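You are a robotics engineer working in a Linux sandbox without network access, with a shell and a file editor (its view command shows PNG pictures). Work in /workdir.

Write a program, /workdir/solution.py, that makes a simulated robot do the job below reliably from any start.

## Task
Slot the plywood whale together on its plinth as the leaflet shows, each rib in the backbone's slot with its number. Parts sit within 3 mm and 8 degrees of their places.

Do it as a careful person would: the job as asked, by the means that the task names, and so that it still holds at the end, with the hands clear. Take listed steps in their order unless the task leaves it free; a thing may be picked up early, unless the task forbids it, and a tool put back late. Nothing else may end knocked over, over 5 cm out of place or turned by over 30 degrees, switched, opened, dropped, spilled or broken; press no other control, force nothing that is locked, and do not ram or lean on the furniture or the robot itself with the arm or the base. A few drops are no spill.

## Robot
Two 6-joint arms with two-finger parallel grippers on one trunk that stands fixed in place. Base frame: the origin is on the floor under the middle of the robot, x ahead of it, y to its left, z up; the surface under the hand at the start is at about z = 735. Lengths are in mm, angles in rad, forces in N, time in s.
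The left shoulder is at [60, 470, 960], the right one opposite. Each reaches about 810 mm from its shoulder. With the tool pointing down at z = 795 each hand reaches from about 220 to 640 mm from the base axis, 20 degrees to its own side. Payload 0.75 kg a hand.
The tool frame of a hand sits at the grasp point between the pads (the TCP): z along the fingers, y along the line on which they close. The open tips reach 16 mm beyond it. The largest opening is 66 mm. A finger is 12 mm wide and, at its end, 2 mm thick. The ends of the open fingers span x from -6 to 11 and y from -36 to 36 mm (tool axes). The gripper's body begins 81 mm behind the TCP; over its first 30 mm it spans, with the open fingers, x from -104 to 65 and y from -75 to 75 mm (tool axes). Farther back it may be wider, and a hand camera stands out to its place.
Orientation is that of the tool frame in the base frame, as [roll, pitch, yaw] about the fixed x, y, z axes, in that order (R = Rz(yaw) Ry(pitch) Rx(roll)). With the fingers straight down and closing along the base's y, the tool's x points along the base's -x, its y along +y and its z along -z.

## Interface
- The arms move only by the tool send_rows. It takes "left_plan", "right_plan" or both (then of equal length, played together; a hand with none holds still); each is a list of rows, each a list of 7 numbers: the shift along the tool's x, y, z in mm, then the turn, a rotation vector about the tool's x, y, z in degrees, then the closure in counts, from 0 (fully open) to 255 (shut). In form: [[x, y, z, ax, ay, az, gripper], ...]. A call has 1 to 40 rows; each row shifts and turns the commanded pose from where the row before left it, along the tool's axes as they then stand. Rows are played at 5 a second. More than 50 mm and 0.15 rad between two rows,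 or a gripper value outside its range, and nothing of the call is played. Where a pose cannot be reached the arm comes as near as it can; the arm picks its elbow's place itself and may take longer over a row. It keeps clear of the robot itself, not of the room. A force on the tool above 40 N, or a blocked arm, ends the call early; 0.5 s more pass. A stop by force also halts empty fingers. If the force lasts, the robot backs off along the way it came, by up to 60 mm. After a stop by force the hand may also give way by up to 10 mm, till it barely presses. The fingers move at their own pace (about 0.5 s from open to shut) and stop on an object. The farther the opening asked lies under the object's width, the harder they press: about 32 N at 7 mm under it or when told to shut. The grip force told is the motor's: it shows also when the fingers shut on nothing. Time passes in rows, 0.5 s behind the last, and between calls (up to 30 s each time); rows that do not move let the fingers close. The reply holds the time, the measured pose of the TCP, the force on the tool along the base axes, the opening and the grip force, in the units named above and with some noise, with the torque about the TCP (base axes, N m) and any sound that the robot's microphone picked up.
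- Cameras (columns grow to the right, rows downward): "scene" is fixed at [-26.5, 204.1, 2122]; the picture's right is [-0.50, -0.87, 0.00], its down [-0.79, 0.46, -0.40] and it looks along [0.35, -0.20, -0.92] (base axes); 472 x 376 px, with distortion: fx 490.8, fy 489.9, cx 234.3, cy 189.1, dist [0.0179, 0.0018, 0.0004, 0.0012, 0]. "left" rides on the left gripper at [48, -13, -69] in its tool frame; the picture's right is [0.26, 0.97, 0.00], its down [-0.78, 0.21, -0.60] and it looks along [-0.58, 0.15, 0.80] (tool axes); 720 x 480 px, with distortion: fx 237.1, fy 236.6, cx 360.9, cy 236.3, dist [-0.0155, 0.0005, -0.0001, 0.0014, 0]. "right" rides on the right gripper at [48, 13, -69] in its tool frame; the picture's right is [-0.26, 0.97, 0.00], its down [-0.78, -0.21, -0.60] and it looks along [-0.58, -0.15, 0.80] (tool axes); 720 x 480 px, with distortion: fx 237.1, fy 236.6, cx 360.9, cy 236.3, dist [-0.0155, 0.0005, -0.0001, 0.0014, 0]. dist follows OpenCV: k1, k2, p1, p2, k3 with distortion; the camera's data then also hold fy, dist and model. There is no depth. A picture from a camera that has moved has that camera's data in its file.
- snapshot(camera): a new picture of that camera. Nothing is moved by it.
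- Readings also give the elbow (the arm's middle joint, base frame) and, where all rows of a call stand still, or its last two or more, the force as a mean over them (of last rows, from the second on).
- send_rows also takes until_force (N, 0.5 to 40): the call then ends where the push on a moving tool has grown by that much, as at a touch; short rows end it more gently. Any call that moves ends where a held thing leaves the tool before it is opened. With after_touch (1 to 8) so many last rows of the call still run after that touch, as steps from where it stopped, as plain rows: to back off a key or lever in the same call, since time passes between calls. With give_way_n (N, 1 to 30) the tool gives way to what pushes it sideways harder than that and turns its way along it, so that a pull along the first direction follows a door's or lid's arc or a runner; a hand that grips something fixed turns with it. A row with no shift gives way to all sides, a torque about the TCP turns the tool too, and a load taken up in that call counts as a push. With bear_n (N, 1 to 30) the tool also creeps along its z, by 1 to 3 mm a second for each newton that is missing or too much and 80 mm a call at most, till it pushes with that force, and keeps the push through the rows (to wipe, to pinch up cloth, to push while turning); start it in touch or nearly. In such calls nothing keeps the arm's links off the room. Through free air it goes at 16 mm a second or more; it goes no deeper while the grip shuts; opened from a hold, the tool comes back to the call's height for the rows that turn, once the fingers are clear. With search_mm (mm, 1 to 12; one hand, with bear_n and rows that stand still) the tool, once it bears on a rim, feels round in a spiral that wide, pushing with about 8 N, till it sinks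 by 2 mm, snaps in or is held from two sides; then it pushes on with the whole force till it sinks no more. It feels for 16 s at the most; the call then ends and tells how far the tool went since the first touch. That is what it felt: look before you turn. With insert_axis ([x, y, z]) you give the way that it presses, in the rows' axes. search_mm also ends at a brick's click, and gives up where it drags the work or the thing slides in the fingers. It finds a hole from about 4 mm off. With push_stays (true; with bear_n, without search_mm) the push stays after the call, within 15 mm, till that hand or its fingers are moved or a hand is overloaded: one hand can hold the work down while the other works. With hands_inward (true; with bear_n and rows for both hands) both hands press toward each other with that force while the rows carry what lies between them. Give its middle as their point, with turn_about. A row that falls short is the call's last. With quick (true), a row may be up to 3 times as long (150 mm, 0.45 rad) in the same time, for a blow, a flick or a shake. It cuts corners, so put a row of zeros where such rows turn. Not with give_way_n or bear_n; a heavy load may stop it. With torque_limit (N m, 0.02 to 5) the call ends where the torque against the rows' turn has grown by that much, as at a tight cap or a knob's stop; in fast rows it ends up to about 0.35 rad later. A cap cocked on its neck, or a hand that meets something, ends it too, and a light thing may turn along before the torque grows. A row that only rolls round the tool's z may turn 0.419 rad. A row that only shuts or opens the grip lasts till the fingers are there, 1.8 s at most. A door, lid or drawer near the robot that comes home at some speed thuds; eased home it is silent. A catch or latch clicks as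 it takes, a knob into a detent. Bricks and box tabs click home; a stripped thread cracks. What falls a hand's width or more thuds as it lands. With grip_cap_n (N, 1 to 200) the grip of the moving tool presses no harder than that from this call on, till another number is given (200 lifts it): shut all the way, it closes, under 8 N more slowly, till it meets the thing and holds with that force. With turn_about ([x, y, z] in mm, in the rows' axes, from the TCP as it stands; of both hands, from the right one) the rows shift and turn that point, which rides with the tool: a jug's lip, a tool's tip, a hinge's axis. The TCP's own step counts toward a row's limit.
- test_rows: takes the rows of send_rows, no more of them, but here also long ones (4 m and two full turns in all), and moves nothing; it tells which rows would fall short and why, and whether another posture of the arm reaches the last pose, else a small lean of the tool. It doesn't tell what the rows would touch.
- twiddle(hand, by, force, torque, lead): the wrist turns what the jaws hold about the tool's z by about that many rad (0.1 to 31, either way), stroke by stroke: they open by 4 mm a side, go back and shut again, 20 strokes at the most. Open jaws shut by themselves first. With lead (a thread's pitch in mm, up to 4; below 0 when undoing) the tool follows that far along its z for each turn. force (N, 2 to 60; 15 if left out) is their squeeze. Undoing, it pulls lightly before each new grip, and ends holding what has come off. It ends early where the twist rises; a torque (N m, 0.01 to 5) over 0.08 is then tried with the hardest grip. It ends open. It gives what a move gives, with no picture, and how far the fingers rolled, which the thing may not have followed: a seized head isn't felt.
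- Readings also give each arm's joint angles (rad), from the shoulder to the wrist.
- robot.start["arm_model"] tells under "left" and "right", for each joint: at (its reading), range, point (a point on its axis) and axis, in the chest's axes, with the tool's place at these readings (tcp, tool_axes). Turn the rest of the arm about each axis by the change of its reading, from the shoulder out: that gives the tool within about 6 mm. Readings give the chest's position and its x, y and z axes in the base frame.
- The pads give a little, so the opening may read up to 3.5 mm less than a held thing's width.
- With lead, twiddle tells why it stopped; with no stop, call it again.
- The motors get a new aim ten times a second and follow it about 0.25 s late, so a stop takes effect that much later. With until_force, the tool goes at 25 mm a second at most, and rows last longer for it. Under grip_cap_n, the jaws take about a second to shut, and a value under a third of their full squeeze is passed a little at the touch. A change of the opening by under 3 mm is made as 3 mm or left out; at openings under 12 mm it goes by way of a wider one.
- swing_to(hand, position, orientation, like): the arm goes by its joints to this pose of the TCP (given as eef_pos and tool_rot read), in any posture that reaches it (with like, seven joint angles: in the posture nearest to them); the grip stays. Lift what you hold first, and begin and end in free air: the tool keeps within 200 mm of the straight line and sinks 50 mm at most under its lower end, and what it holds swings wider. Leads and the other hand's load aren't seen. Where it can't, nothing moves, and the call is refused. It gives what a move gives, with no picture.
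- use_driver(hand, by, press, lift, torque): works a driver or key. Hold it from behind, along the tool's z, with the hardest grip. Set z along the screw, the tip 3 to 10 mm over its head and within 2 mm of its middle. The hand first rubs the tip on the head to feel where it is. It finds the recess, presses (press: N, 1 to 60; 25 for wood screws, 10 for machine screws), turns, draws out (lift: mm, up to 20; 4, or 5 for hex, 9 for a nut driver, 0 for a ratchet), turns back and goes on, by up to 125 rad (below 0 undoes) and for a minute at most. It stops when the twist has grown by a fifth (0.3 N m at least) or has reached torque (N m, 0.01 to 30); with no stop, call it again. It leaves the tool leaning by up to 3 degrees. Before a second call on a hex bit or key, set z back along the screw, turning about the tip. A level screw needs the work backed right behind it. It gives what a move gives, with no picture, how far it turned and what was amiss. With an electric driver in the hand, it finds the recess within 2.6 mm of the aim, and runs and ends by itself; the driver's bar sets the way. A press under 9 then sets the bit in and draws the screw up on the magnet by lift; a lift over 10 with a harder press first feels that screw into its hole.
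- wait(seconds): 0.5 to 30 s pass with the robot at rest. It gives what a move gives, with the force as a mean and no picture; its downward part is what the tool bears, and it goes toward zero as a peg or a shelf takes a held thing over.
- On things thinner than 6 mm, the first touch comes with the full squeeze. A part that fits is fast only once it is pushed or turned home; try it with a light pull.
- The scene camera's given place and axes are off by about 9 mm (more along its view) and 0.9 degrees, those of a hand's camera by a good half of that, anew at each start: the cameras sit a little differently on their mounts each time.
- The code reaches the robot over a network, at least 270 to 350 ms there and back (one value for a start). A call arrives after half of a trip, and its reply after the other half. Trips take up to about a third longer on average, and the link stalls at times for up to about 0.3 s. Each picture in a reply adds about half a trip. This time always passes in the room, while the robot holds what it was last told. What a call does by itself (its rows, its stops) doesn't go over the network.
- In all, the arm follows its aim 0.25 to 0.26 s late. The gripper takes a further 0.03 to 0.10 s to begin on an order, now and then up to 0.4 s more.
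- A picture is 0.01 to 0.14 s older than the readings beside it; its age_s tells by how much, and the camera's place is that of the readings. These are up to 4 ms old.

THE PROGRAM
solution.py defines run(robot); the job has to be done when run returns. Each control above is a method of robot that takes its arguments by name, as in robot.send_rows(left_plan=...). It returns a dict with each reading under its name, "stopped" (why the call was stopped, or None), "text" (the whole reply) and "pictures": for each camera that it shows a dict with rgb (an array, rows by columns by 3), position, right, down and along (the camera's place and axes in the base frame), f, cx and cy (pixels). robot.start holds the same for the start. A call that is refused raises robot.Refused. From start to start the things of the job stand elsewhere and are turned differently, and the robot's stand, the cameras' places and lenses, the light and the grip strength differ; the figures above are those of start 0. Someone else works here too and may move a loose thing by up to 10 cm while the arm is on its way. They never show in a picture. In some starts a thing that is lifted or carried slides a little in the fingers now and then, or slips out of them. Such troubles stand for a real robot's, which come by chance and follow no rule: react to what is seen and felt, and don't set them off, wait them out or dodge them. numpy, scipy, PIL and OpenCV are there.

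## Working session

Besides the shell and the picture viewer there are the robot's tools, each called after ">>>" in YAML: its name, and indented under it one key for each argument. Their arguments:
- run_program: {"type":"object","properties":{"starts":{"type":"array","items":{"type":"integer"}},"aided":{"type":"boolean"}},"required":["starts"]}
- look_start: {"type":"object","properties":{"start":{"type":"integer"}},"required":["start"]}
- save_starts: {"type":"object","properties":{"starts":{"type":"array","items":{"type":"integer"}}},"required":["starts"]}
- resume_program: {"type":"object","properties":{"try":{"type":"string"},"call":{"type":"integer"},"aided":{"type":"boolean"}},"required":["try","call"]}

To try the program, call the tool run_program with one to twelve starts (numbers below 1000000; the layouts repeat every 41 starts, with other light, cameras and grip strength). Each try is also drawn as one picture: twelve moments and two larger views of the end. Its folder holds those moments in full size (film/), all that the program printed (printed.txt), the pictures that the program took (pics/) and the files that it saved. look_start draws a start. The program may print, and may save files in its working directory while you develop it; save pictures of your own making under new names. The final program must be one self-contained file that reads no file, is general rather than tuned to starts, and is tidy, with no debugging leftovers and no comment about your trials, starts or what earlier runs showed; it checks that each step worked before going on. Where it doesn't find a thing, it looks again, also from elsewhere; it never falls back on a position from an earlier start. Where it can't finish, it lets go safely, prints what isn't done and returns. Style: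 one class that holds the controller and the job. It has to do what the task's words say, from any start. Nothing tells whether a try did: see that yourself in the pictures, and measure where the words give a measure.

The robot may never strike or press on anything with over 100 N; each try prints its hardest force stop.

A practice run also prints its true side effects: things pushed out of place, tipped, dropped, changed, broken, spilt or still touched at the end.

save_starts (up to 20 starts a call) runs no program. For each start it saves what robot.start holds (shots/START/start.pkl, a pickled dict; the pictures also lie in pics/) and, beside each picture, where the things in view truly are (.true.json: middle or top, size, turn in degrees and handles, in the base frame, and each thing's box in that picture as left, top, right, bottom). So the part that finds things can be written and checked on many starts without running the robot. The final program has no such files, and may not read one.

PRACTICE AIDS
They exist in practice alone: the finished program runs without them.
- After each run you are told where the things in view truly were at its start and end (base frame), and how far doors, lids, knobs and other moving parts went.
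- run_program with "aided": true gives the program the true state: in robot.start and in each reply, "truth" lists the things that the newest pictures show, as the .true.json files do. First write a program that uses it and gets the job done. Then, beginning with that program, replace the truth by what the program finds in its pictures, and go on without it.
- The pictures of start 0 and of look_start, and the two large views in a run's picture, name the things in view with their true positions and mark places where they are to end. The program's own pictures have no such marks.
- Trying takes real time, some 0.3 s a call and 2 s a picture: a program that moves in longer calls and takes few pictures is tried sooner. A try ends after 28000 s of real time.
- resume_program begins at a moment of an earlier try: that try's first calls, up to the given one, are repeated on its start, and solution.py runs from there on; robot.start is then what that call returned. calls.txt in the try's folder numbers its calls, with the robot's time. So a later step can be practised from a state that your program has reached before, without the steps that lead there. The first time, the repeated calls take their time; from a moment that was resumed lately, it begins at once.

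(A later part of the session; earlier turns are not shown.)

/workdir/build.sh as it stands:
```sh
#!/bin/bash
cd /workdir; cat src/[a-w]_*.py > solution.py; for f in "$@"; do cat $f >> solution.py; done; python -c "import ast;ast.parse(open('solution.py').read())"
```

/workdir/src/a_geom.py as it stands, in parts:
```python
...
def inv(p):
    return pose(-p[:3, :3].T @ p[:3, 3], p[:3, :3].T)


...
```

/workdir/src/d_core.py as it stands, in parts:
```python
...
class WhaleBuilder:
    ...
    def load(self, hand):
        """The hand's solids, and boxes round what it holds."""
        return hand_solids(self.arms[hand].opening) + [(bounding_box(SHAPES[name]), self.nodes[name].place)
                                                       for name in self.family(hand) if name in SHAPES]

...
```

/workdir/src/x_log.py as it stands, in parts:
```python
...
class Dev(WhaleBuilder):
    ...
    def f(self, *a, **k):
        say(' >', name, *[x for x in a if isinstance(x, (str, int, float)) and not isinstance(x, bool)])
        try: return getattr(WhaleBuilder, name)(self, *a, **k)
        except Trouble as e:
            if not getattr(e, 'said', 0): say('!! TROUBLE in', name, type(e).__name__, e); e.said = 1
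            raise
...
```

```bash
cd /workdir; python - <<'E'
import pickle,glob,numpy as np,re
W=pickle.load(open('worlds.pkl','rb'))
for d in sorted(glob.glob('runs/037_start*')):
    s=int(d.split('start')[1]); w=W[s%41]; f=pickle.load(open(d+'/found.pkl','rb'))
    out=[]
    for n in f:
        e=np.linalg.inv(w[n])@f[n]
        out.append(f"{n[:6]}({e[0,3]:5.1f},{e[1,3]:5.1f},{np.degrees(np.arctan2(e[1,0],e[0,0])):4.1f})")
    print(s,' '.join(out))
E
grep -c "^locate" runs/037_*/log.txt; grep "^found" runs/037_*/log.txt | sed 's/ rack/rack/' | awk '$3<0.6'; grep "^locate" runs/037_start{85,96,176,181}/log.txt | cut -c10-110
```

```text
128 plinth(  4.2, -1.5,-0.5) rest(  4.5, -2.7,-1.5) block(  2.8, -3.6,-3.0) left r(  4.7,  2.5,-0.4) right (  4.9, -5.2,-0.5)
136 plinth(  0.4, -2.9,-0.0) rest( -1.2, -4.6, 0.6) block(  2.5, -2.1, 1.1) left r( -0.1, -2.9, 0.0) right (  0.3, -4.0,-0.2)
164 plinth( -2.7,  2.1, 0.3) rest( -3.5,  0.7, 0.3) block(  1.7,  5.5, 2.7) left r( -4.9, -0.5, 0.4) right ( -2.8,  4.7, 0.2)
168 plinth( -1.4, -5.4, 0.6) rest( -2.5, -7.2, 1.2) block( -1.3, -4.4,-1.1) left r( -0.1, -5.9, 0.2) right (  0.2, -2.2, 0.3)
171 plinth( -0.3,  0.4, 0.1) rest( -2.1,  0.1,-0.2) block(  2.2, -0.2,-1.5) left r(  3.3,  2.4,-0.4) right ( -1.0, -0.1,-0.1)
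172 plinth( -0.2,  2.8, 0.4) rest( -6.0,  2.9,-0.6) block( -0.4,  3.9,-2.6) left r( -6.9, -2.5, 0.7) right ( -1.3,  4.7, 0.4)
173 plinth( -5.8,  1.7, 0.9) rest( -8.5,  5.3, 0.8) block( -1.5,  1.4, 0.4) left r( -6.9,  1.0, 0.5) right ( -5.7,  3.8, 0.4)
175 plinth( -0.8, -1.9, 0.3) rest( -6.6, -2.7, 1.2) block(-122.5, 87.7,14.6) left r( -0.7, -3.8, 0.1) right ( -0.9, -0.7, 0.2)
176 plinth(  6.0, -0.9, 0.0) rest(  4.2,  4.1, 2.2) block(  9.8, -2.6,-0.2) left r(  7.9,  2.3,-0.4) right (  5.2, -5.6,-0.5)
181 plinth(  6.2,  3.6,-0.4) rest(  7.3,  4.0,-0.2) block(  5.8,  2.7, 0.5) left r(  7.3,  7.4,-0.9) right (  7.9, -2.4,-0.7)
85 plinth(  3.5,  4.8, 0.3) rest(  1.9, -0.3,-0.7) block(  3.3,  4.5, 1.2) left r(  4.9,  6.9,-0.4) right (  4.8,  6.0,-0.3)
96 plinth( -4.4,  3.6, 1.2) rest( -7.3, -2.7, 1.1) block(128.3, -1.3,-3.6) left r( -1.5,  0.2, 0.4) right ( -5.3,  6.6, 0.8)
runs/037_start128/log.txt:12
runs/037_start136/log.txt:11
runs/037_start164/log.txt:11
runs/037_start168/log.txt:10
runs/037_start171/log.txt:12
runs/037_start172/log.txt:11
runs/037_start173/log.txt:11
runs/037_start175/log.txt:10
runs/037_start176/log.txt:11
runs/037_start181/log.txt:11
runs/037_start85/log.txt:10
runs/037_start96/log.txt:10
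runs/037_start128/log.txt:found plinth 0.11 [ 16.21 -16.06   0.     0.     0.    -3.  ]
runs/037_start128/log.txt:found rest 0.13 [54.83 12.36  0.    0.    0.    1.5 ]
runs/037_start128/log.txt:found block 0.32 [28.05 33.11  0.    0.    0.    6.  ]
runs/037_start128/log.txt:found leftrack 0.46 [15.47 -4.42  0.    0.    0.   -0.  ]
runs/037_start96/log.txt:found plinth 0.28 [-52.32   3.08   0.     0.     0.     0.  ]
runs/037_start96/log.txt:found rest 0.33 [-57.43   6.38   0.     0.     0.    -0.  ]
start85/log.txt:locate plinth [0.99 0.99] [  9.44  27.59   0.     0.     0.   -11.5 ]
start85/log.txt:locate rest [0.97 0.61 0.6  0.97 0.97 0.61] [  8.26 -10.81   0.     0.     0.     8.5
start85/log.txt:locate plinth [0.98 0.98] [-1.5  0.   0.   0.   0.   0. ]
start85/log.txt:locate left rack [0.1  0.96] [ 52.04 -53.27   0.     0.     0.    10.  ]
start85/log.txt:locate left rack [0.96 0.96] [0. 0. 0. 0. 0. 0.]
start85/log.txt:locate plinth [0.97 0.97] [  3.08 -25.86   0.     0.     0.    -1.5 ]
start85/log.txt:locate right rack [0.15 0.92] [ 16.09 112.2    0.     0.     0.   -16.5 ]
start85/log.txt:locate right rack [0.93 0.93] [0. 0. 0. 0. 0. 0.]
start85/log.txt:locate block [0.09 0.89] [64.37 54.79  0.    0.    0.   23.5 ]
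start85/log.txt:locate block [0.84 0.84] [ 0.  -1.5  0.   0.   0.   0. ]
start96/log.txt:locate plinth [0.3  0.89] [-18.86 -43.52   0.     0.     0.    -5.  ]
start96/log.txt:locate plinth [0.89 0.89] [ 1.5 -1.5  0.   0.   0.  -0. ]
start96/log.txt:locate rest [0.19 0.31 0.13 0.94 0.59 0.55] [-29.56  30.9    0.     0.     0.     8.5
start96/log.txt:locate rest [0.94 0.56 0.58 0.93 0.55 0.59] [-0.08 -1.95  0.    0.    0.   -1.5 ]
start96/log.txt:locate plinth [0.98 0.98] [ 0. -0.  0.  0.  0. -0.]
start96/log.txt:locate left rack [0.98 0.98] [-7.28 14.42  0.    0.    0.    5.  ]
start96/log.txt:locate plinth [0.98 0.98] [16.51  1.52  0.    0.    0.    3.5 ]
start96/log.txt:locate right rack [0.1  0.92] [ 22.52  12.71   0.     0.     0.   -23.5 ]
start96/log.txt:locate block [0.09 0.83] [49.49 67.94  0.    0.    0.   -5.  ]
start96/log.txt:locate block [0.94 0.94] [-2.96  7.54  0.    0.    0.    1.5 ]
start176/log.txt:locate plinth [0.11 0.94] [-54.3   69.99   0.     0.     0.    -3.5 ]
start176/log.txt:locate plinth [0.93 0.93] [1.5 1.5 0.  0.  0.  0. ]
start176/log.txt:locate rest [0.3  0.6  0.31 0.86 0.86 0.58] [-45.36  20.12   0.     0.     0.     5.
start176/log.txt:locate rest [0.89 0.56 0.59 0.89 0.56 0.59] [0. 0. 0. 0. 0. 0.]
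start176/log.txt:locate plinth [0.9 0.9] [0. 0. 0. 0. 0. 0.]
start176/log.txt:locate left rack [0.16 0.93] [-41.93  46.74   0.     0.     0.     3.  ]
start176/log.txt:locate left rack [0.94 0.94] [-0. -0.  0.  0.  0.  0.]
start176/log.txt:locate plinth [0.86 0.87] [-22.43  -8.18  -0.     0.     0.     2.  ]
start176/log.txt:locate right rack [0.32 0.92] [-0.56 28.88  0.    0.    0.    8.5 ]
start176/log.txt:locate block [0.09 0.94] [31.8  75.67  0.    0.    0.    7.  ]
start176/log.txt:locate block [0.94 0.94] [1.5 1.5 0.  0.  0.  0. ]
start181/log.txt:locate plinth [0.1  0.97] [-112.5    58.42    0.      0.      0.     -1.5 ]
start181/log.txt:locate plinth [0.99 0.99] [3.  4.5 0.  0.  0.  0. ]
start181/log.txt:locate rest [0.56 0.47 0.88 0.88 0.52 0.53] [31.53  1.99  0.    0.    0.    1.5 ]
start181/log.txt:locate plinth [0.99 0.99] [-0.  0.  0.  0.  0. -0.]
start181/log.txt:locate left rack [0.12 0.89] [ 45.9  -44.13   0.     0.     0.     6.5 ]
start181/log.txt:locate left rack [0.88 0.88] [ 0.  0.  0.  0.  0. -0.]
start181/log.txt:locate plinth [0.98 0.98] [ -9.03 -18.13   0.     0.     0.    -1.5 ]
start181/log.txt:locate right rack [0.08 0.88] [47.97 23.81  0.    0.    0.   13.5 ]
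start181/log.txt:locate right rack [0.87 0.87] [0. 0. 0. 0. 0. 0.]
start181/log.txt:locate block [0.08 0.93] [96.78 31.05  0.    0.    0.    5.  ]
start181/log.txt:locate block [0.94 0.96] [ 0.  -1.5  0.   0.   0.   0. ]
```

```bash
cd /workdir; cat src/d_core.py src/e_plan.py
```

```text
# ---------------------------------------------------------------- the controller and the job

HANDS = ("left", "right")
SIDE = {"left": 1, "right": -1}
OTHER = {"left": "right", "right": "left"}
GRIP_COUNTS = ((0, 8.0, 18.9, 34.9, 49.9, 65.9), (255, 225, 180, 120, 60, 0))
UP = np.array([0.0, 0.0, 1.0])
HAND_OVER_COST = 8.0
MOST_ATTEMPTS = 6

# What stands on the table: about where (seen from the plinth), how far from there along its own x and y (mm),
# and how much turned (degrees).
STATIONS = {"plinth": (None, (200, 150), 25), "rest": ((0, 150), (140, 90), 20), "block": ((35, -195), (180, 120), 40),
            "left rack": ((-380, 40), (120, 170), 40), "right rack": ((360, 50), (120, 170), 40)}

# Where to look for a part that is lost.
TABLE_SPOTS = sorted(product((300, 440, 580), range(-560, 561, 160)), key=lambda spot: abs(spot[1]) + spot[0])


class Trouble(Exception):
    """A step did not work out."""


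class OutOfReach(Trouble):
    """A hand cannot get to where it would look from."""


class WhaleBuilder:
    """Keeps one estimate of where the hands, the cameras and all the things truly are, and builds by it.

    Each of them is a node with a place in its parent's frame. All their errors share one
    covariance, and every picture narrows it.
    """

    def __init__(self, robot):
        self.robot = robot
        self.nodes, self.arms, self.covariance = {}, {}, np.zeros((0, 0))
        self.grasps = {name: list(grasps_of(name, face_grasps, edge_grasps)) for name in SEATS}
        self.flat_grasps = {name: list(grasps_of(name, flat_grasps)) for name in SEATS}
        self.missing, self.pulls_left = set(), 3
        start = robot.start
        chest = pose(start["chest position"], np.transpose(start["chest axes"]))
        for hand in HANDS:
            reading = self.reading_in(start, hand)
            arm = self.arms[hand] = arm_geometry(start["arm_model"][hand], chest)
            arm.command, arm.reading, arm.grip, arm.grasp, arm.way_out = reading, reading, 0, None, None
            arm.habits, arm.doubt = np.r_[np.zeros(6), FRICTION], np.diag(np.r_[np.full(6, 0.015), FRICTION / 6] ** 2)
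            self.add_node(hand, None, reading, ARM_ERRORS)
            self.add_node(hand + " camera", hand, inv(reading) @ make_view(start["pictures"][hand]).pose,
                          spread((4, 4, 10), 0.5))
        self.add_node("scene camera", None, make_view(start["pictures"]["scene"]).pose, spread((9, 9, 15), 0.9))
        self.add_node("trunk", None, chest, np.zeros(6))
        self.take_readings(start)

    # ------------------------------------------------------------ where things are

    def add_node(self, name, parent, place, sigma):
        first = len(self.covariance)
        self.covariance = block_diag(self.covariance, np.diag(sigma ** 2))
        self.nodes[name] = Record(parent=parent, place=place, basis=np.eye(6),
                                  errors=np.zeros(len(sigma)), span=slice(first, first + len(sigma)))

    def where(self, name):
        node = self.nodes[name]
        return self.where(node.parent) @ node.place if node.parent else node.place

    def slopes(self, name):
        """How a node twists, in the base frame, with each of the errors."""
        node = self.nodes[name]
        slopes = self.slopes(node.parent) if node.parent else np.zeros((6, len(self.covariance)))
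        slopes[:, node.span] += adjoint(self.where(name)) @ node.basis
        return slopes

    def family(self, name):
        """A node and all that rides on it."""
        return [name] + [member for child, node in self.nodes.items() if node.parent == name
                         for member in self.family(child)]

    def correct(self, errors):
        for node in self.nodes.values():
            node.errors = node.errors + errors[node.span]
            node.place = node.place @ twist(node.basis @ errors[node.span])
        for hand, arm in self.arms.items():
            self.nodes[hand].place = self.tool_for(hand, arm.reading)

    def loosen(self, name, sigma, about=np.eye(4)):
        """Allows that a node has twisted by about sigma, about a frame given in its own."""
        first, root = self.nodes[name].span.start, adjoint(about) * sigma
        self.covariance[first:first + 6, first:first + 6] += root @ root.T

    def attach(self, name, parent, place, sigma, about=np.eye(4)):
        if name not in self.nodes:
            self.add_node(name, parent, place, np.zeros(6))
        node = self.nodes[name]
        node.parent, node.place = parent, place
        self.covariance[node.span] = self.covariance[:, node.span] = 0
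        self.loosen(name, sigma, about)

    def remember(self):
        return self.covariance.copy(), {name: Record(**vars(node)) for name, node in self.nodes.items()}

    def recall(self, memory):
        self.covariance = memory[0].copy()
        self.nodes = {name: Record(**vars(node)) for name, node in memory[1].items()}

    @staticmethod
    def reading_in(reply, hand):
        return pose(reply[hand + "_eef_pos"], Rotation.from_euler("xyz", reply[hand + "_tool_rot"]).as_matrix())

    def take_readings(self, reply):
        for hand, arm in self.arms.items():
            reading, node = self.reading_in(reply, hand), self.nodes[hand]
            self.loosen(hand, spread(0.5, 0.2) * np.sqrt(min(apart(arm.reading, reading) / 150, 1)))
            arm.reading, arm.opening = reading, reply[hand + "_opening"]
            node.place, node.basis = true_tool(arm, reading, node.errors)

    def tool_for(self, hand, reading):
        return true_tool(self.arms[hand], reading, self.nodes[hand].errors)[0]

    def reading_for(self, hand, tool):
        """What the arm reads when its tool is truly at this pose."""
        reading = tool
        for _ in range(3):
            reading = reading @ inv(self.tool_for(hand, reading)) @ tool
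        return reading

    # ------------------------------------------------------------ looking

    def picture(self, camera):
        view = make_view(self.robot.snapshot(camera=camera)["pictures"][camera])
        view.eye, view.opening = camera + " camera", {hand: arm.opening for hand, arm in self.arms.items()}
        return view

    def bodies(self, view, wanted):
        """All that may show in a view, as (name of its node, mesh, pose)."""
        bodies = [(name, SHAPES[name], self.where(name)) for name in self.nodes if name in SHAPES and name != "leaflet"]
        for hand, opening in view.opening.items():
            own = view.eye in self.family(hand)
            solids = jaws(opening, "shown" if hand in wanted else "mask") if own else hand_solids(opening, "mask")
            bodies += [(hand, shape, self.where(hand) @ place) for shape, place in solids]
        return bodies

    def register(self, view, wanted):
        """Corrects the estimate by the edges of the wanted things; tells how many of each one's were met."""
        def relative(name, place):
            return adjoint(inv(place)) @ (self.slopes(name) - self.slopes(view.eye))

        scale = np.array([1, 1, 1, 60, 60, 60])[:, None]
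        seen = np.vstack([scale * relative(name, self.where(name)) for name in wanted])
        variances, directions = np.linalg.eigh(seen @ self.covariance @ seen.T)
        free = variances > 0.02 ** 2
        gain = self.covariance @ seen.T @ directions[:, free] / np.sqrt(variances[free])
        state, reach = np.zeros(free.sum()), 60
        while True:
            bodies, eye = self.bodies(view, wanted), inv(self.where(view.eye))
            chosen = [k for k, body in enumerate(bodies) if body[0] in wanted]
            samples = refine(view, [(shape, eye @ place) for _, shape, place in bodies], chosen,
                             {k: relative(bodies[k][0], bodies[k][2]) @ gain for k in chosen}, state, reach)
            self.correct(gain @ (samples.state - state))
            if samples.reach <= 3:
                break
            state, reach = samples.state, 12 if samples.reach > 20 else 6 if samples.reach > 7 else 3
        self.covariance -= gain @ (np.eye(len(state)) - np.linalg.inv(samples.info)) @ gain.T
        samples.names = np.array([body[0] for body in bodies])[samples.body]
        return samples

    def search(self, view, name, span, angles):
        """Finds a thing on the table within span of its estimate, by how it looks from above."""
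        eye, start, score = self.where(view.eye), self.where(name), 0
        bodies = [(SHAPES[member], self.where(member)) for member in self.family(name)]
        points = np.vstack([apply(inv(level(start, 0)) @ place, shape.points) for shape, place in bodies])
        middle = level(start, 0) @ move(*(points[:, :2].min(0) + points[:, :2].max(0)) / 2, np.median(points[:, 2]))
        cell = max(1.5, np.linalg.norm(middle[:3, 3] - eye[:3, 3]) / view.focal[0])
        shift = np.eye(4)
        for span, angles in ((span, angles), (15, np.arange(-6, 6.1, 1.5))):
            score, step = best_match(view, eye, [(shape, shift @ place) for shape, place in bodies],
                                     shift @ middle, span, angles, cell)
            shift = step @ shift
        return score, shift @ start

    def observe(self, name, eye, place, sigma):
        """Takes in that a thing looks to lie at this place on the table from this camera."""
        rows = [0, 1, 5]
        for _ in range(2):
            now = self.where(name)
            seen = (adjoint(inv(now)) @ (self.slopes(name) - self.slopes(eye)))[rows]
            gain = self.covariance @ seen.T @ np.linalg.inv(seen @ self.covariance @ seen.T + np.diag(sigma[rows] ** 2))
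            relative = inv(self.where(eye)) @ place
            self.correct(gain @ untwist(inv(now) @ place)[rows])
            place = self.where(eye) @ relative
        self.covariance -= gain @ seen @ self.covariance

    # ------------------------------------------------------------ moving

    def play(self, hand, commands, opening=None, pace=30.0, still=2, free=False):
        """Sends the commanded pose through these poses, by at most `pace` mm a row."""
        arm, poses = self.arms[hand], []
        if opening is not None:
            arm.grip = int(round(np.interp(opening, *GRIP_COUNTS)))
        last, start = arm.command, arm.reading
        for goal in commands:
            step = untwist(inv(last) @ goal)
            count = int(np.ceil(max(np.linalg.norm(step[:3]) / pace, np.linalg.norm(step[3:]) / min(0.13, pace / 100))))
            poses += [between(last, goal, (k + 1) / count) for k in range(count)]
            last = goal
        poses += [last] * still
        for first in range(0, len(poses), 40):
            rows, before = [], arm.command
            for goal in poses[first:first + 40]:
                step = untwist(inv(arm.command) @ goal)
                shift, degrees = step[:3].round(1), np.degrees(step[3:]).round(2)
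                rows.append([*shift.tolist(), *degrees.tolist(), arm.grip])
                arm.command = arm.command @ twist(np.r_[shift, np.radians(degrees)])
            try:
                reply = self.robot.send_rows(**{hand + "_plan": rows})
            except self.robot.Refused as refusal:
                arm.command = before
                raise Trouble(f"a move of the {hand} arm was refused: {refusal}") from refusal
            self.take_readings(reply)
            if reply["stopped"] or "out of reach" in reply["text"]:
                arm.command = arm.reading
                raise Trouble(f"the {hand} arm stopped short: {reply['stopped'] or 'out of reach'}")
        if free:
            learn_habits(arm, [joints_for(arm, step) for step in (start, *poses)], joints_for(arm, arm.reading))

    def steer(self, hand, focus, goal, way, free=True):
        """Takes a frame that rides on the tool to a goal near by, exactly across `way` and fairly so along it.

        The command is the one that does best over the likely cases of the soft joints.
        """
        arm, along = self.arms[hand], goal[:3, :3].T @ way
        now = joints_for(arm, arm.reading)
        wanted = joints_for(arm, raised(arm, self.reading_for(hand, goal @ inv(focus)), 0))
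        weights = block_diag(np.eye(3) - 0.45 * np.outer(along, along), np.eye(3) * 70)
        levers, cases = weights @ adjoint(inv(focus)) @ joint_axes(arm, wanted), joint_cases(arm, wanted)

        def misses(push):
            return ((come_to_rest(cases, now, [now + push - arm.habits[:6]]) - wanted) @ levers.T).ravel()

        full = wanted - now + np.sign(wanted - now) * arm.habits[6:]
        fits = [least_squares(misses, full * used, x_scale=FRICTION, ftol=1e-3, method="lm")
                for used in (np.ones(6), (0, 1, 0, 1, 1, 1), (0, 1, 1, 1, 1, 1), (1, 1, 0, 1, 1, 1), (0, 0, 0, 1, 1, 1))]
        push = min(fits, key=lambda fit: fit.cost).x
        self.play(hand, [tool_at(arm, now + push - arm.habits[:6])], pace=15, free=free)

    def advance(self, hand, focus, goal, way, stride=4.0, free=True):
        """Takes a frame that rides on the tool along `way` to its goal, stride by stride; tells whether it got there.

        The aim never runs far ahead of the hand, so the push on an obstacle stays gentle.
        """
        def left():
            return (goal[:3, 3] - (self.where(hand) @ focus)[:3, 3]) @ way

        aim = least = left()
        idle = 0
        while idle < 3:
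            aim = aim - aim / np.ceil(aim / stride) if aim > 0.01 else min(aim, 0) - 1.5 * (least > 1.2)
            aim = max(aim, left() - stride - (5 if free else 2.5))
            self.steer(hand, focus, move(*(-aim * way)) @ goal, way, free)
            if left() < 1.2:
                return True
            idle = 0 if left() < least - 0.7 else idle + 1
            least = min(least, left())
        return False

    def trim(self, hand, focus, goal, way, within):
        """Steers again, a few times at most, while a frame that rides on the tool lies beside its goal."""
        for _ in range(3):
            if np.linalg.norm(np.cross((self.where(hand) @ focus - goal)[:3, 3], way)) < within:
                break
            self.steer(hand, focus, goal, way, False)

    def relax(self, hand):
        """Takes back what the arm presses with."""
        arm = self.arms[hand]
        self.play(hand, [tool_at(arm, joints_for(arm, arm.reading) - arm.habits[:6])], pace=10)

    def back_off(self, hand, careful, farther=45):
        """Draws the hand out of its work, in small strides for the first stretch."""
        arm, start = self.arms[hand], self.where(hand)
        way, arm.way_out = arm.way_out, None
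        self.relax(hand)
        self.advance(hand, PAD, move(*(careful * way)) @ start @ PAD, way, 6, False)
        self.steer(hand, PAD, raised(arm, move(*((careful + farther) * way)) @ start, 0) @ PAD, way)

    def margin(self, hand, tool):
        return reach_margin(self.arms[hand], self.reading_for(hand, tool))

    def obstacles(self, hand, ignore=()):
        """What a hand may run into: points all over the things, and the big convex things."""
        names = [name for name in self.nodes if name in SHAPES and name not in [*ignore, *self.family(hand)]]
        points = [apply(self.where(name), SKIN_POINTS[name]) for name in names]
        other = OTHER[hand]
        if other not in ignore:
            points.append(apply(self.where(other), hand_points(self.arms[other].opening)))
        return np.vstack(points), [(SHAPES[name], self.where(name)) for name in names if name in CONVEX]

    def load(self, hand):
        """The hand's solids, and boxes round what it holds."""
        return hand_solids(self.arms[hand].opening) + [(bounding_box(SHAPES[name]), self.nodes[name].place)
                                                       for name in self.family(hand) if name in SHAPES]

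    @staticmethod
    def clearance(solids, tool, obstacles):
        """How far solids that ride on the tool stay from the table and the obstacles."""
        points, convex = obstacles
        points = apply(inv(tool), points)
        own = np.vstack([apply(place, shape.points) for shape, place in solids])
        points = points[((points > own.min(0) - 40) & (points < own.max(0) + 40)).all(1)]
        corners = apply(tool, own)
        return min(40, corners[:, 2].min() - TABLE_TOP,
                   *[gap(shape, apply(inv(place), points)) for shape, place in solids],
                   *[gap(shape, apply(inv(place), corners)) for shape, place in convex])

    def route(self, hand, tool):
        """A way to a pose through free air: up, over with all joints turning evenly, and down; or None."""
        arm, solids, obstacles = self.arms[hand], self.load(hand), self.obstacles(hand)
        ends = arm.command, self.reading_for(hand, tool)
        routes = []
        for height in (0, 30, 60, 100, 150, 220):
            top = min(end[2, 3] for end in ends) + height
            start, goal = [raised(arm, end, max(top - end[2, 3], 0)) for end in ends]
            first, last = joints_for(arm, start), joints_for(arm, goal)
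            path = [ends[0], between(ends[0], start, 0.5),
                    *[tool_at(arm, joints) for joints in np.linspace(first, last, int(abs(last - first).max() / 0.08) + 6)],
                    between(goal, ends[1], 0.5), ends[1]]
            room = min(self.clearance(solids, self.tool_for(hand, step), obstacles)
                       + max(0, 25 - min(apart(step, end) for end in ends) / 2) for step in path)
            routes.append((room, path))
            if room > 30:
                break
        room, path = best_of(routes)
        return path if room >= 15 else None

    def travel(self, hand, tool, opening=None):
        path = self.route(hand, tool)
        if path is None:
            raise Trouble(f"the {hand} hand finds no free way")
        self.play(hand, path, opening, 40, free=True)

    def calibrate_fingers(self, hand):
        """Finds how the camera sits by the fingers' outline against the room."""
        self.travel(hand, facing((450, SIDE[hand] * 400, 1130), 0, pitch=50))
        views, fits = [], []
        for opening in (19, 40, 66):
            self.play(hand, [], opening, still=5)
            views.append(self.picture(hand))
        before = self.remember()
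        for order in permutations(views):
            fits.append((np.mean([share_met(self.register(view, [hand]).hit) for view in order]), self.remember()))
            self.recall(before)
        share, memory = best_of(fits)
        say('fingers', hand, np.round([fit[0] for fit in fits], 2))
        if share < 0.75:
            raise Trouble(f"the {hand} camera does not show its fingers as it should")
        self.recall(memory)

    # ------------------------------------------------------------ planning

    def seat(self, name):
        parent, place, _ = SEATS[name]
        return self.where(parent) @ place

    def home(self, name):
        """Where a part's seat is when all beneath it sits true."""
        return self.home(SEATS[name][0]) @ SEATS[name][1] if name in SEATS else self.where(name)

    def efforts(self, hand, name, grasps, place, lift, most_slack, care=25):
        """What it costs the hand to work with each grasp when the part is at this place; infinite where it cannot."""
        obstacles, costs = self.obstacles(hand, [name, OTHER[hand]]), np.full(len(grasps), np.inf)
        for k, grasp in enumerate(grasps):
            tool = place @ grasp.tool
            if tool[2, 2] > -0.2 or reach_margin(self.arms[hand], tool) < -30:
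                continue
            reach = min(self.margin(hand, move(z=z) @ tool) for z in (0, lift))
            if reach > 0:
                room = self.clearance(hand_solids(grasp.width + min(grasp.slack, most_slack)),
                                      tool @ move(z=-2.5 * grasp.axial), obstacles)
                if room > 1.5:
                    costs[k] = care / (reach + 3) + 6 / room
        return costs

    def meeting(self, grasps):
        """A place in the air where each hand can hold a part by its grasp, or None."""
        left, right = grasps["left"], grasps["right"]
        if left.tool[:3, 2] @ right.tool[:3, 2] > 0.35:
            return None
        for a, b in ((left, right), (right, left)):
            points = apply(inv(a.tool) @ b.tool, hand_points(b.width + min(b.slack, 12)))
            if any(gap(shape, apply(inv(place), points)) < 6 for shape, place in hand_solids(a.width + min(a.slack, 12))):
                return None
        directions = [right.tool[:3, 2] - left.tool[:3, 2], right.tool[:3, 2] + left.tool[:3, 2] + 1e-3 * left.tool[:3, 0]]
        middle, places = (left.tool[:3, 3] + right.tool[:3, 3]) / 2, []
        for pitch in (0, 25, 50, 75, 100):
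            for skew in (0, -25, 25):
                aim = (turn("z", skew) @ turn("y", -pitch))[:3, :3]
                rotation = Rotation.align_vectors([aim[:, 1], -aim[:, 2]], directions, [np.inf, 1])[0].as_matrix()
                place = pose((350 + pitch, 0, 960), rotation) @ move(*-middle)
                places.append((min(self.margin(hand, place @ grasps[hand].tool @ move(z=z))
                                   for hand in HANDS for z in (0, -60)), place))
        reach, place = best_of(places)
        return place if reach > 8 else None

    def steadying_pose(self, name, turned):
        """A pose of the free hand with its fingertips just over the whale's back, clear of the other's work; or None."""
        hand, support, spot = STEADY[name]
        spot, tips = apply(self.where(support), spot), np.vstack([shape.points for shape, _ in jaws(0, "solid")])
        work = self.seat(name) @ turned @ inv(self.nodes[name].place)
        points, convex = self.obstacles(hand, [OTHER[hand]])
        around = points[np.linalg.norm(points - spot, axis=1) > 25], convex
        busy = np.vstack([apply(move(z=z) @ work, hand_points(30)) for z in (0, 40, 80, 120)]), []
        best = (0, None)
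        for yaw, pitch, roll in product((0, 30, 60, 90), (0, 20, 35, 50), (0, 20, 35, 50)):
            tool = facing(spot, 0, -SIDE[hand] * yaw, pitch, -SIDE[hand] * roll)
            heights = apply(tool, tips)[:, 2]
            lowest = apply(tool, np.average(tips, 0, np.exp(heights.min() - heights)))
            tool = move(*(spot - lowest)[:2], spot[2] + 0.5 - heights.min()) @ tool
            merit = min(self.margin(hand, tool) / 2, 40 - 30 * (1 + tool[2, 2]))
            if merit > best[0]:
                merit = min(merit, 3 * self.clearance(hand_solids(0), tool, around) - 6,
                            self.clearance(hand_solids(0), tool, busy) - 10)
                best = best_of([best, (merit, tool)])
        self.steady_merit = best[0]
        return best[1]

    def facing_pose(self, hand, name):
        """A pose from which this hand's camera has the face of a part that the other holds; or None."""
        target, normal = apply(self.where(name), SHAPES[name].points.mean(0)), self.where(name)[:3, 1]
        obstacles, best = self.obstacles(hand), (0, None)
        for yaw, pitch, distance in product((0, -30, -60, -80), (15, 30, 45, 60), (80, 110, 150, 210)):
            tool = facing(target, distance, SIDE[hand] * yaw, pitch) @ move(30)
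            ray = target - (tool @ self.nodes[hand + " camera"].place)[:3, 3]
            merit = min(self.margin(hand, tool), 60 * abs(ray @ normal) / np.linalg.norm(ray) - 20 - distance / 20)
            if merit > best[0]:
                best = best_of([best, (min(merit, 2 * self.clearance(hand_solids(66), tool, obstacles) - 50), tool)])
        self.facing_merit = best[0]
        return best[1]

    def plan(self, name):
        """The cheapest chain of grasps that brings a part, from hand to hand, to its seat.

        Gives the chain as (hand, grasp, place of the hand-over), and how the part is turned in its seat.
        """
        grasps, holder, queue = self.grasps[name], self.nodes[name].parent, []
        if holder in HANDS:
            grasps = [Record(**{**vars(self.arms[holder].grasp), "tool": inv(self.nodes[name].place)}), *grasps]
            queue.append((0, 0, ((holder, 0),)))
        else:
            grasps = grasps if holder else grasps + self.flat_grasps[name]
            for hand in HANDS:
                for k, cost in enumerate(self.efforts(hand, name, grasps, self.where(name), 25, 16)):
                    if cost < np.inf:
                        heappush(queue, (0, cost + grasps[k].cost, ((hand, k),)))
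        turns = [np.eye(4)] if name in ("backbone", "fluke", "name plate") else [np.eye(4), turn("z", 180)]
        seating = {hand: np.array([self.efforts(hand, name, grasps, self.seat(name) @ turned, SEATS[name][2][0] + 8, 7, 50)
                                   for turned in turns]) for hand in HANDS}
        if name in STEADY:
            seating[STEADY[name][0]] += HAND_OVER_COST
        best, reached = (np.inf, None), {}
        while queue and queue[0][0] < best[0]:
            _, cost, chain = heappop(queue)
            hand, k = chain[-1]
            if (hand, k) in reached:
                continue
            place = self.meeting({h: grasps[j] for h, j in chain[-2:]}) if len(chain) > 1 else np.eye(4)
            if place is None:
                continue
            reached[hand, k] = place
            best = min(best, (cost + seating[hand][:, k].min(), chain), key=lambda entry: entry[0])
            for j, onward in enumerate(seating[OTHER[hand]].min(0)):
                total = cost + HAND_OVER_COST + grasps[j].cost
                if len(chain) < 4 and total < best[0]:
                    heappush(queue, (total + min(onward, HAND_OVER_COST), total, (*chain, (OTHER[hand], j))))
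        if best[1] is None:
            raise Trouble(f"no hand can bring the {name} to its seat")
        hand, k = best[1][-1]
        self.plan_cost = best[0]
        return [(h, grasps[j], reached[h, j]) for h, j in best[1]], turns[seating[hand][:, k].argmin()]
```

```bash
cd /workdir; python - <<'E'
import pickle,glob,numpy as np,re,json
W=pickle.load(open('worlds.pkl','rb'))
for s in (175,96):
    w=W[s%41]; f=pickle.load(open(f'runs/037_start{s}/found.pkl','rb'))
    print(s, w['block'][:2,3], f['block'][:2,3], w['plinth'][:2,3])
    for p in glob.glob(f'shots/{s%41}/**/*scene*.true.json',recursive=True):
        t=json.load(open(p))
        t=t if isinstance(t,list) else t.get('things',t)
        for x in t:
            if any(k in str(x.get('name')) for k in ('block','fluke','spout','plate','stand')): print({k:v for k,v in x.items() if k in('name','middle','top','turn')})
E
tail -5 runs/037_start175/printed.txt; tail -5 runs/037_start96/printed.txt
```

```text
175 [201.15274627 -47.48080903] [326.95593434  35.49427363] [482.  63.]
{'name': 'black name plate'}
96 [282.59011303  88.98892012] [277.93653645 -39.27754195] [411.  38.]
{'name': 'black name plate'}
```

```bash
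cd /workdir; python - <<'E'
import json,glob
for L in (11,14,10):
    for p in glob.glob(f'shots/{L}/**/*scene*.true.json',recursive=True):
        t=json.load(open(p))
        t=t if isinstance(t,list) else t.get('things',t)
        print(L,[ {k:v for k,v in x.items()} for x in t if not 'rib' in x['name']][:20])
E
grep -n "worlds" *.py | head
```

```text
11 [{'name': 'slotted plinth', 'centre': [482.0, 63.0, 745.0], 'size': [330.0, 126.0, 20.0], 'yaw': -92.0, 'tilt': 0, 'foot_top_z': [735.0, 755.0], 'box': [170, 159, 276, 235]}, {'name': 'plywood leg', 'centre': [651.0, 418.0, 782.0], 'size': [56.0, 6.0, 86.0], 'yaw': -94.0, 'tilt': 0, 'foot_top_z': [739.0, 825.0], 'box': [121, 96, 137, 114]}, {'name': 'plywood leg', 'centre': [684.0, -343.0, 782.0], 'size': [56.0, 6.0, 86.0], 'yaw': -86.0, 'tilt': 0, 'foot_top_z': [739.0, 825.0], 'box': [362, 167, 383, 183]}, {'name': 'blue wave', 'centre': [382.0, 434.0, 757.0], 'size': [140.0, 6.0, 36.0], 'yaw': -94.0, 'tilt': 0, 'foot_top_z': [739.0, 775.0], 'box': [63, 173, 93, 188]}, {'name': 'teal wave', 'centre': [469.0, -359.0, 757.0], 'size': [140.0, 6.0, 36.0], 'yaw': -86.0, 'tilt': 0, 'foot_top_z': [739.0, 775.0], 'box': [339, 242, 383, 257]}, {'name': 'black name plate', 'centre': [415.0, -363.0, 756.0], 'size': [96.0, 6.0, 34.0], 'yaw': -86.0, 'tilt': 0, 'foot_top_z': [739.0, 773.0], 'box': [354, 265, 373, 274]}]
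14 [{'name': 'slotted plinth', 'centre': [411.0, 38.0, 745.0], 'size': [330.0, 126.0, 20.0], 'yaw': -93.0, 'tilt': 0, 'foot_top_z': [735.0, 755.0], 'box': [160, 179, 269, 221]}, {'name': 'plywood leg', 'centre': [619.0, 426.0, 782.0], 'size': [56.0, 6.0, 86.0], 'yaw': -88.0, 'tilt': 0, 'foot_top_z': [739.0, 825.0], 'box': [75, 132, 98, 145]}, {'name': 'plywood leg', 'centre': [560.0, -412.0, 782.0], 'size': [56.0, 6.0, 86.0], 'yaw': -117.0, 'tilt': 0, 'foot_top_z': [739.0, 825.0]}, {'name': 'blue wave', 'centre': [349.0, 417.0, 757.0], 'size': [140.0, 6.0, 36.0], 'yaw': -88.0, 'tilt': 0, 'foot_top_z': [739.0, 775.0], 'box': [61, 223, 107, 231]}, {'name': 'teal wave', 'centre': [367.0, -316.0, 757.0], 'size': [140.0, 6.0, 36.0], 'yaw': -117.0, 'tilt': 0, 'foot_top_z': [739.0, 775.0], 'box': [311, 195, 358, 216]}, {'name': 'black name plate', 'centre': [319.0, -292.0, 756.0], 'size': [96.0, 6.0, 34.0], 'yaw': -117.0, 'tilt': 0, 'foot_top_z': [739.0, 773.0], 'box': [312, 215, 345, 231]}]
10 [{'name': 'slotted plinth', 'centre': [475.0, -34.0, 745.0], 'size': [330.0, 126.0, 20.0], 'yaw': -83.0, 'tilt': 0, 'foot_top_z': [735.0, 755.0], 'box': [191, 180, 311, 235]}, {'name': 'plywood leg', 'centre': [643.0, 441.0, 782.0], 'size': [56.0, 6.0, 86.0], 'yaw': -78.0, 'tilt': 0, 'foot_top_z': [739.0, 825.0], 'box': [71, 166, 94, 183]}, {'name': 'plywood leg', 'centre': [674.0, -347.0, 782.0], 'size': [56.0, 6.0, 86.0], 'yaw': -93.0, 'tilt': 0, 'foot_top_z': [739.0, 825.0], 'box': [331, 127, 351, 142]}, {'name': 'blue wave', 'centre': [379.0, 383.0, 757.0], 'size': [140.0, 6.0, 36.0], 'yaw': -78.0, 'tilt': 0, 'foot_top_z': [739.0, 775.0], 'box': [77, 253, 130, 273]}, {'name': 'teal wave', 'centre': [458.0, -336.0, 757.0], 'size': [140.0, 6.0, 36.0], 'yaw': -93.0, 'tilt': 0, 'foot_top_z':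 [739.0, 775.0], 'box': [330, 199, 380, 208]}, {'name': 'black name plate', 'centre': [404.0, -334.0, 756.0], 'size': [96.0, 6.0, 34.0], 'yaw': -93.0, 'tilt': 0, 'foot_top_z': [739.0, 773.0], 'box': [342, 218, 378, 225]}]
fake.py:5:st=pickle.load(open(f'/workdir/shots/{S}/start.pkl','rb')); W=pickle.load(open('/workdir/worlds.pkl','rb'))[S]
pl.py:3:W=pickle.load(open('worlds.pkl','rb'))
```

View /workdir/runs/037_start96/film.png

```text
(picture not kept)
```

```bash
cd /workdir; cp -r src old/src_037; ./build.sh src/x_log.py; cat src/a_geom.py; cat sm.sh
```

```text
from collections import Counter
from functools import lru_cache
from heapq import heappop, heappush
from itertools import permutations, product
from types import SimpleNamespace as Record

import cv2
import numpy as np
from scipy.linalg import block_diag
from scipy.optimize import least_squares
from scipy.spatial.transform import Rotation


def best_of(entries):
    """The entry whose first item is the greatest."""
    return max(entries, key=lambda entry: entry[0])


# ---------------------------------------------------------------- poses (4 x 4 matrices, mm)

def rot(vector):
    """Rotation matrix of a rotation vector (rad)."""
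    return cv2.Rodrigues(np.array(vector, float))[0]


def rotvec(matrix):
    return Rotation.from_matrix(matrix[:3, :3]).as_rotvec()


def pose(shift=(0, 0, 0), rotation=None):
    out = np.eye(4)
    out[:3, 3] = shift
    if rotation is not None:
        out[:3, :3] = rotation
    return out


def move(x=0.0, y=0.0, z=0.0):
    return pose((x, y, z))


def turn(axis, degrees):
    return pose(rotation=rot(np.radians(degrees) * np.eye(3)["xyz".index(axis)]))


def inv(p):
    return pose(-p[:3, :3].T @ p[:3, 3], p[:3, :3].T)


def twist(six):
    """Pose of a shift (mm) and a rotation vector (rad)."""
    return pose(six[:3], rot(six[3:]))


def untwist(p):
    return np.r_[p[:3, 3], rotvec(p)]


def adjoint(p):
    """Turns a twist in the axes of p into the same twist in the axes that p is given in."""
    out = np.zeros((6, 6))
    out[:3, :3] = out[3:, 3:] = p[:3, :3]
    out[:3, 3:] = np.cross(p[:3, 3], p[:3, :3].T).T
    return out


def between(a, b, share):
    return pose(a[:3, 3] + share * (b[:3, 3] - a[:3, 3]), a[:3, :3] @ rot(share * rotvec(inv(a) @ b)))


def apart(a, b):
    """How far two poses differ, in mm at a hand's length from their origin."""
    return np.linalg.norm(untwist(inv(a) @ b) * (1, 1, 1, 150, 150, 150))


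def apply(p, points):
    return np.asarray(points, float) @ p[:3, :3].T + p[:3, 3]


def spread(shift, degrees):
    """Standard deviations of a twist from those of its shift (mm) and its turn (degrees)."""
    return np.r_[np.ones(3) * shift, np.radians(np.ones(3) * degrees)]


def heading(p):
    """Direction of a pose's x axis on the table, in degrees."""
    return np.degrees(np.arctan2(p[1, 0], p[0, 0]))


def level(p, z):
    """The upright pose at height z that is nearest to p."""
    return move(p[0, 3], p[1, 3], z) @ turn("z", heading(p))


DOWN = turn("y", 180)


def facing(target, distance, yaw=0.0, pitch=0.0, roll=0.0):
    """Tool pose that points at the target from a distance: straight down unless pitched or rolled."""
    return move(*target) @ turn("z", yaw) @ turn("y", -pitch) @ turn("x", roll) @ DOWN @ move(z=-distance)


# ---------------------------------------------------------------- arm kinematics

def arm_geometry(model, chest):
    """Link lengths of an arm: waist, shoulder, elbow and a wrist whose three axes meet."""
    shoulder, elbow, wrist, tcp = apply(chest, [*np.array(model["point"])[[1, 3, 5]], model["tcp"]])
    upper = np.linalg.norm(elbow - shoulder)
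    return Record(shoulder=shoulder, upper=upper, fore=np.linalg.norm(wrist - elbow),
                  hand=np.linalg.norm(tcp - wrist), limits=np.delete(model["range"], 2, 0),
                  crook=np.arccos((elbow - shoulder)[2] / upper) - model["at"][1])


def joint_frames(arm, joints):
    """The frame behind each joint, and last the tool's."""
    waist, shoulder, elbow, roll, pitch, spin = np.degrees(joints)
    crook = np.degrees(arm.crook)
    frames = [move(*arm.shoulder) @ turn("z", -waist)]
    for link in (turn("y", shoulder + crook), move(z=arm.upper) @ turn("y", elbow - crook),
                 move(z=arm.fore) @ turn("z", -roll), turn("y", pitch), turn("z", -spin), move(z=arm.hand)):
        frames.append(frames[-1] @ link)
    return frames


def tool_at(arm, joints):
    return joint_frames(arm, joints)[-1]


def wrist_offset(arm, tool):
    return tool[:3, 3] - arm.hand * tool[:3, 2] - arm.shoulder


def joints_for(arm, tool):
    """Joint angles for a tool pose; the arm stretches toward one that is too far."""
    x, y, z = offset = wrist_offset(arm, tool)
    far = np.linalg.norm(offset)
    bend = np.arccos(np.clip((far ** 2 - arm.upper ** 2 - arm.fore ** 2) / (2 * arm.upper * arm.fore), -1, 1))
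    waist = -np.arctan2(y, x)
    slope = np.arctan2(np.hypot(x, y), z) - np.arctan2(arm.fore * np.sin(bend), arm.upper + arm.fore * np.cos(bend))
    wrist = rot((0, -slope - bend, 0)) @ rot((0, 0, waist)) @ tool[:3, :3]
    return np.array([waist, slope - arm.crook, bend + arm.crook, -np.arctan2(wrist[1, 2], wrist[0, 2]),
                     np.arccos(np.clip(wrist[2, 2], -1, 1)), -np.arctan2(wrist[2, 1], -wrist[2, 0])])


def reach_margin(arm, tool):
    """How far (mm, or hundredths of a radian) a tool pose lies inside what the arm does well."""
    joints = joints_for(arm, tool)
    room = np.minimum(joints - arm.limits[:, 0], arm.limits[:, 1] - joints)
    far = np.linalg.norm(wrist_offset(arm, tool))
    return min(arm.upper + arm.fore - 4 - far, far - 230, 100 * (room.min() - 0.06), 100 * (joints[4] - 0.3))


def raised(arm, tool, height):
    """A tool pose lifted, and drawn in toward the shoulder if it were out of reach otherwise."""
    tool = move(z=height) @ tool
    x, y, z = wrist_offset(arm, tool)
    keep = min(1, np.sqrt((arm.upper + arm.fore - 4) ** 2 - z * z) / np.hypot(x, y))
    return move(x * (keep - 1), y * (keep - 1)) @ tool


def joint_axes(arm, joints):
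    """How the tool twists with each joint."""
    frames = joint_frames(arm, joints)
    axes = [adjoint(inv(frames[-1]) @ frame)[:, axis] for frame, axis in zip(frames, (5, 4, 4, 5, 4, 5))]
    return np.transpose(axes) * (-1, 1, 1, -1, 1, -1)


def true_tool(arm, reading, errors):
    """Where the tool truly is at a reading, and how it twists with each of the arm's errors.

    These are a twist of the tool, a twist of the stand, the joints' zeros and the joints' sag.
    """
    joints = joints_for(arm, reading)
    axes = joint_axes(arm, joints)
    sag = np.r_[reading[2, :3], np.cross((0, 0, -100), reading[2, :3])] @ axes / 400
    stand = adjoint(inv(reading) @ move(*arm.shoulder))
    bent = inv(tool_at(arm, joints)) @ tool_at(arm, joints + errors[12:18] + sag * errors[18:])
    tool = reading @ twist(stand @ errors[6:12]) @ bent @ twist(errors[:6])
    return tool, np.hstack([np.eye(6), stand, axes, axes * sag])


ARM_ERRORS = np.r_[spread(1.5, 1), spread(1.5, 0.2), 0.01, 0.012, 0.012, 0.05, 0.05, 0.05, np.full(6, 0.01)]

# The soft joints: how far (rad) each trails its aim by friction, what share of that it makes up
# during a call, and how far the aim itself is off at each move.
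FRICTION = np.array([0.0035, 0.015, 0.008, 0.0024, 0.0024, 0.0026])
CREEP = np.array([0.14, 0.05, 0.1, 0.1, 0.1, 0.1])
JITTER = spread(0.55, 0.11)


def even_draws(count, size):
    """Normal draws whose mean is exactly zero and whose covariance is exactly one."""
    half = np.linalg.qr(np.random.default_rng(0).normal(size=(count // 2, size)))[0]
    return np.vstack([half, -half]) * np.sqrt(count / 2)


DRAWS = even_draws(80, 18)


def joint_cases(arm, joints):
    """Likely cases of an arm's sag and friction, and of the jitter of a move that ends at these angles."""
    habits = arm.habits + DRAWS[:, :12] @ np.linalg.cholesky(arm.doubt).T
    axes = joint_axes(arm, joints) / JITTER[:, None]
    jitter = DRAWS[:, 12:] @ axes @ np.linalg.inv(axes.T @ axes + np.eye(6) / 0.04 ** 2)
    return Record(habits=habits, offset=habits[:, :6] + jitter, friction=abs(habits[:, 6:]))


def come_to_rest(cases, joints, commands):
    """Where the joints end in each case, when they start at these angles and are given these commands."""
    for command in commands:
        aim = command + cases.offset
        joints = np.clip(joints, aim - cases.friction, aim + cases.friction)
    return joints + CREEP * (aim - joints)


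def learn_habits(arm, path, joints):
    """Corrects an arm's sag and friction by the angles that it has reached in free air.

    The path holds the angles that it started at, and then its commands.
    """
    far = np.linalg.norm(path[-1] - path[0])
    kept = np.r_[np.ones(6), np.full(6, np.exp(-0.3 * far - 0.01))]
    arm.habits = arm.habits * kept + (1 - kept) * np.tile(FRICTION, 2)
    drift = np.r_[np.full(6, 0.0002 ** 2 + (0.015 * far) ** 2), (1 - kept[6:] ** 2) * (FRICTION / 7) ** 2]
    arm.doubt = arm.doubt * np.outer(kept, kept) + np.diag(drift)
    cases = joint_cases(arm, path[-1])
    ends = come_to_rest(cases, path[0], path[1:])
    both = np.cov(np.c_[cases.habits, ends].T, bias=True)
    gain = both[:12, 12:] @ np.linalg.inv(1.2 * both[12:, 12:] + np.eye(6) * 0.0012 ** 2)
    arm.habits = arm.habits + gain @ (joints - ends.mean(0))
    arm.doubt = arm.doubt - gain @ both[12:, :12]


# ---------------------------------------------------------------- meshes

def mesh(points, faces, materials):
    points = np.array(points, float)
    normals = np.array([np.cross(points[f], np.roll(points[f], -1, 0)).sum(0) for f in faces])
    sides = {}
    for k, face in enumerate(faces):
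        for a, b in zip(face, np.roll(face, -1)):
            sides.setdefault((min(a, b), max(a, b)), []).append(k)
    return Record(points=points, faces=[np.array(f) for f in faces], materials=np.array(materials),
                  normals=normals / np.linalg.norm(normals, axis=1)[:, None],
                  first=np.array([f[0] for f in faces]), edges=np.array(list(sides)),
                  edge_faces=np.array([(s[0], s[-1]) for s in sides.values()]))


def edge_points(shape, spacing):
    a, b = shape.points[shape.edges.T]
    return np.vstack([np.linspace(p, q, int(np.linalg.norm(q - p) / spacing) + 1, endpoint=False) for p, q in zip(a, b)])


def gap(shape, points):
    """Least distance of points from a convex mesh (or a little less); negative if one is inside."""
    offsets = np.einsum("ij,ij->i", shape.normals, shape.points[shape.first])
    return (shape.normals @ points.T - offsets[:, None]).max(0).min(initial=np.inf)


def anticlockwise(outline):
    outline = np.array(outline, float)
    return outline if cv2.contourArea(outline.astype("f4"), True) > 0 else outline[::-1]


def loft(low, high, cap, rim, marks=()):
    """Solid between two outlines in space; marks are (outline, material) patches upon it."""
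    n = len(low)
    points = [*low, *high]
    faces = [list(range(n - 1, -1, -1)), list(range(n, 2 * n))]
    faces += [[k, (k + 1) % n, n + (k + 1) % n, n + k] for k in range(n)]
    materials = [cap, cap] + [rim] * n
    for outline, material in marks:
        faces.append(list(range(len(points), len(points) + len(outline))))
        points += list(outline)
        materials.append(material)
    return mesh(points, faces, materials)


def slab(outline, low, high, cap, rim, marks=(), frame=np.eye(4)):
    """An outline in x and y drawn out along z, with flat marks on both faces."""
    def at(shape, z):
        return apply(frame, np.c_[anticlockwise(shape), np.full(len(shape), z)])
    patches = [(at(shape, high + 0.05), material) for shape, material in marks]
    patches += [(at(shape, low - 0.05)[::-1], material) for shape, material in marks]
    return loft(at(outline, low), at(outline, high), cap, rim, patches)


def joined(*shapes):
    starts = np.cumsum([0] + [len(shape.points) for shape in shapes])
    return mesh(np.vstack([shape.points for shape in shapes]),
                [face + start for shape, start in zip(shapes, starts) for face in shape.faces],
                np.concatenate([shape.materials for shape in shapes]))


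def box(x0, x1, y0, y1, corner=0.0):
    if not corner:
        return [(x0, y0), (x1, y0), (x1, y1), (x0, y1)]
    return [(x0 + corner, y0), (x1 - corner, y0), (x1, y0 + corner), (x1, y1 - corner),
            (x1 - corner, y1), (x0 + corner, y1), (x0, y1 - corner), (x0, y0 + corner)]


def mirrored(half):
    """A whole outline from its right half."""
    return list(half) + [(-x, y) for x, y in reversed(half) if x]

#!/bin/bash
# sm.sh RUN : one line per part
awk '/^=====/{if(l)print l; n=gsub(/\(.(left|right)/,"&"); s=$0; sub(/ \[.*/,"",s); l=s" x"n; tries=0} /> back_off/{tries++} /^   at/{l=l" "$2} /!!/{l=l" | "$0} /^   placed/{p=$0; gsub(/ +/," ",p); sub(/backbone.*/,"",p); l=l p} /steadying False/{l=l" NOSTEADY"} END{print l}' /workdir/runs/$1/log.txt | cut -c7-${2:-200}
```

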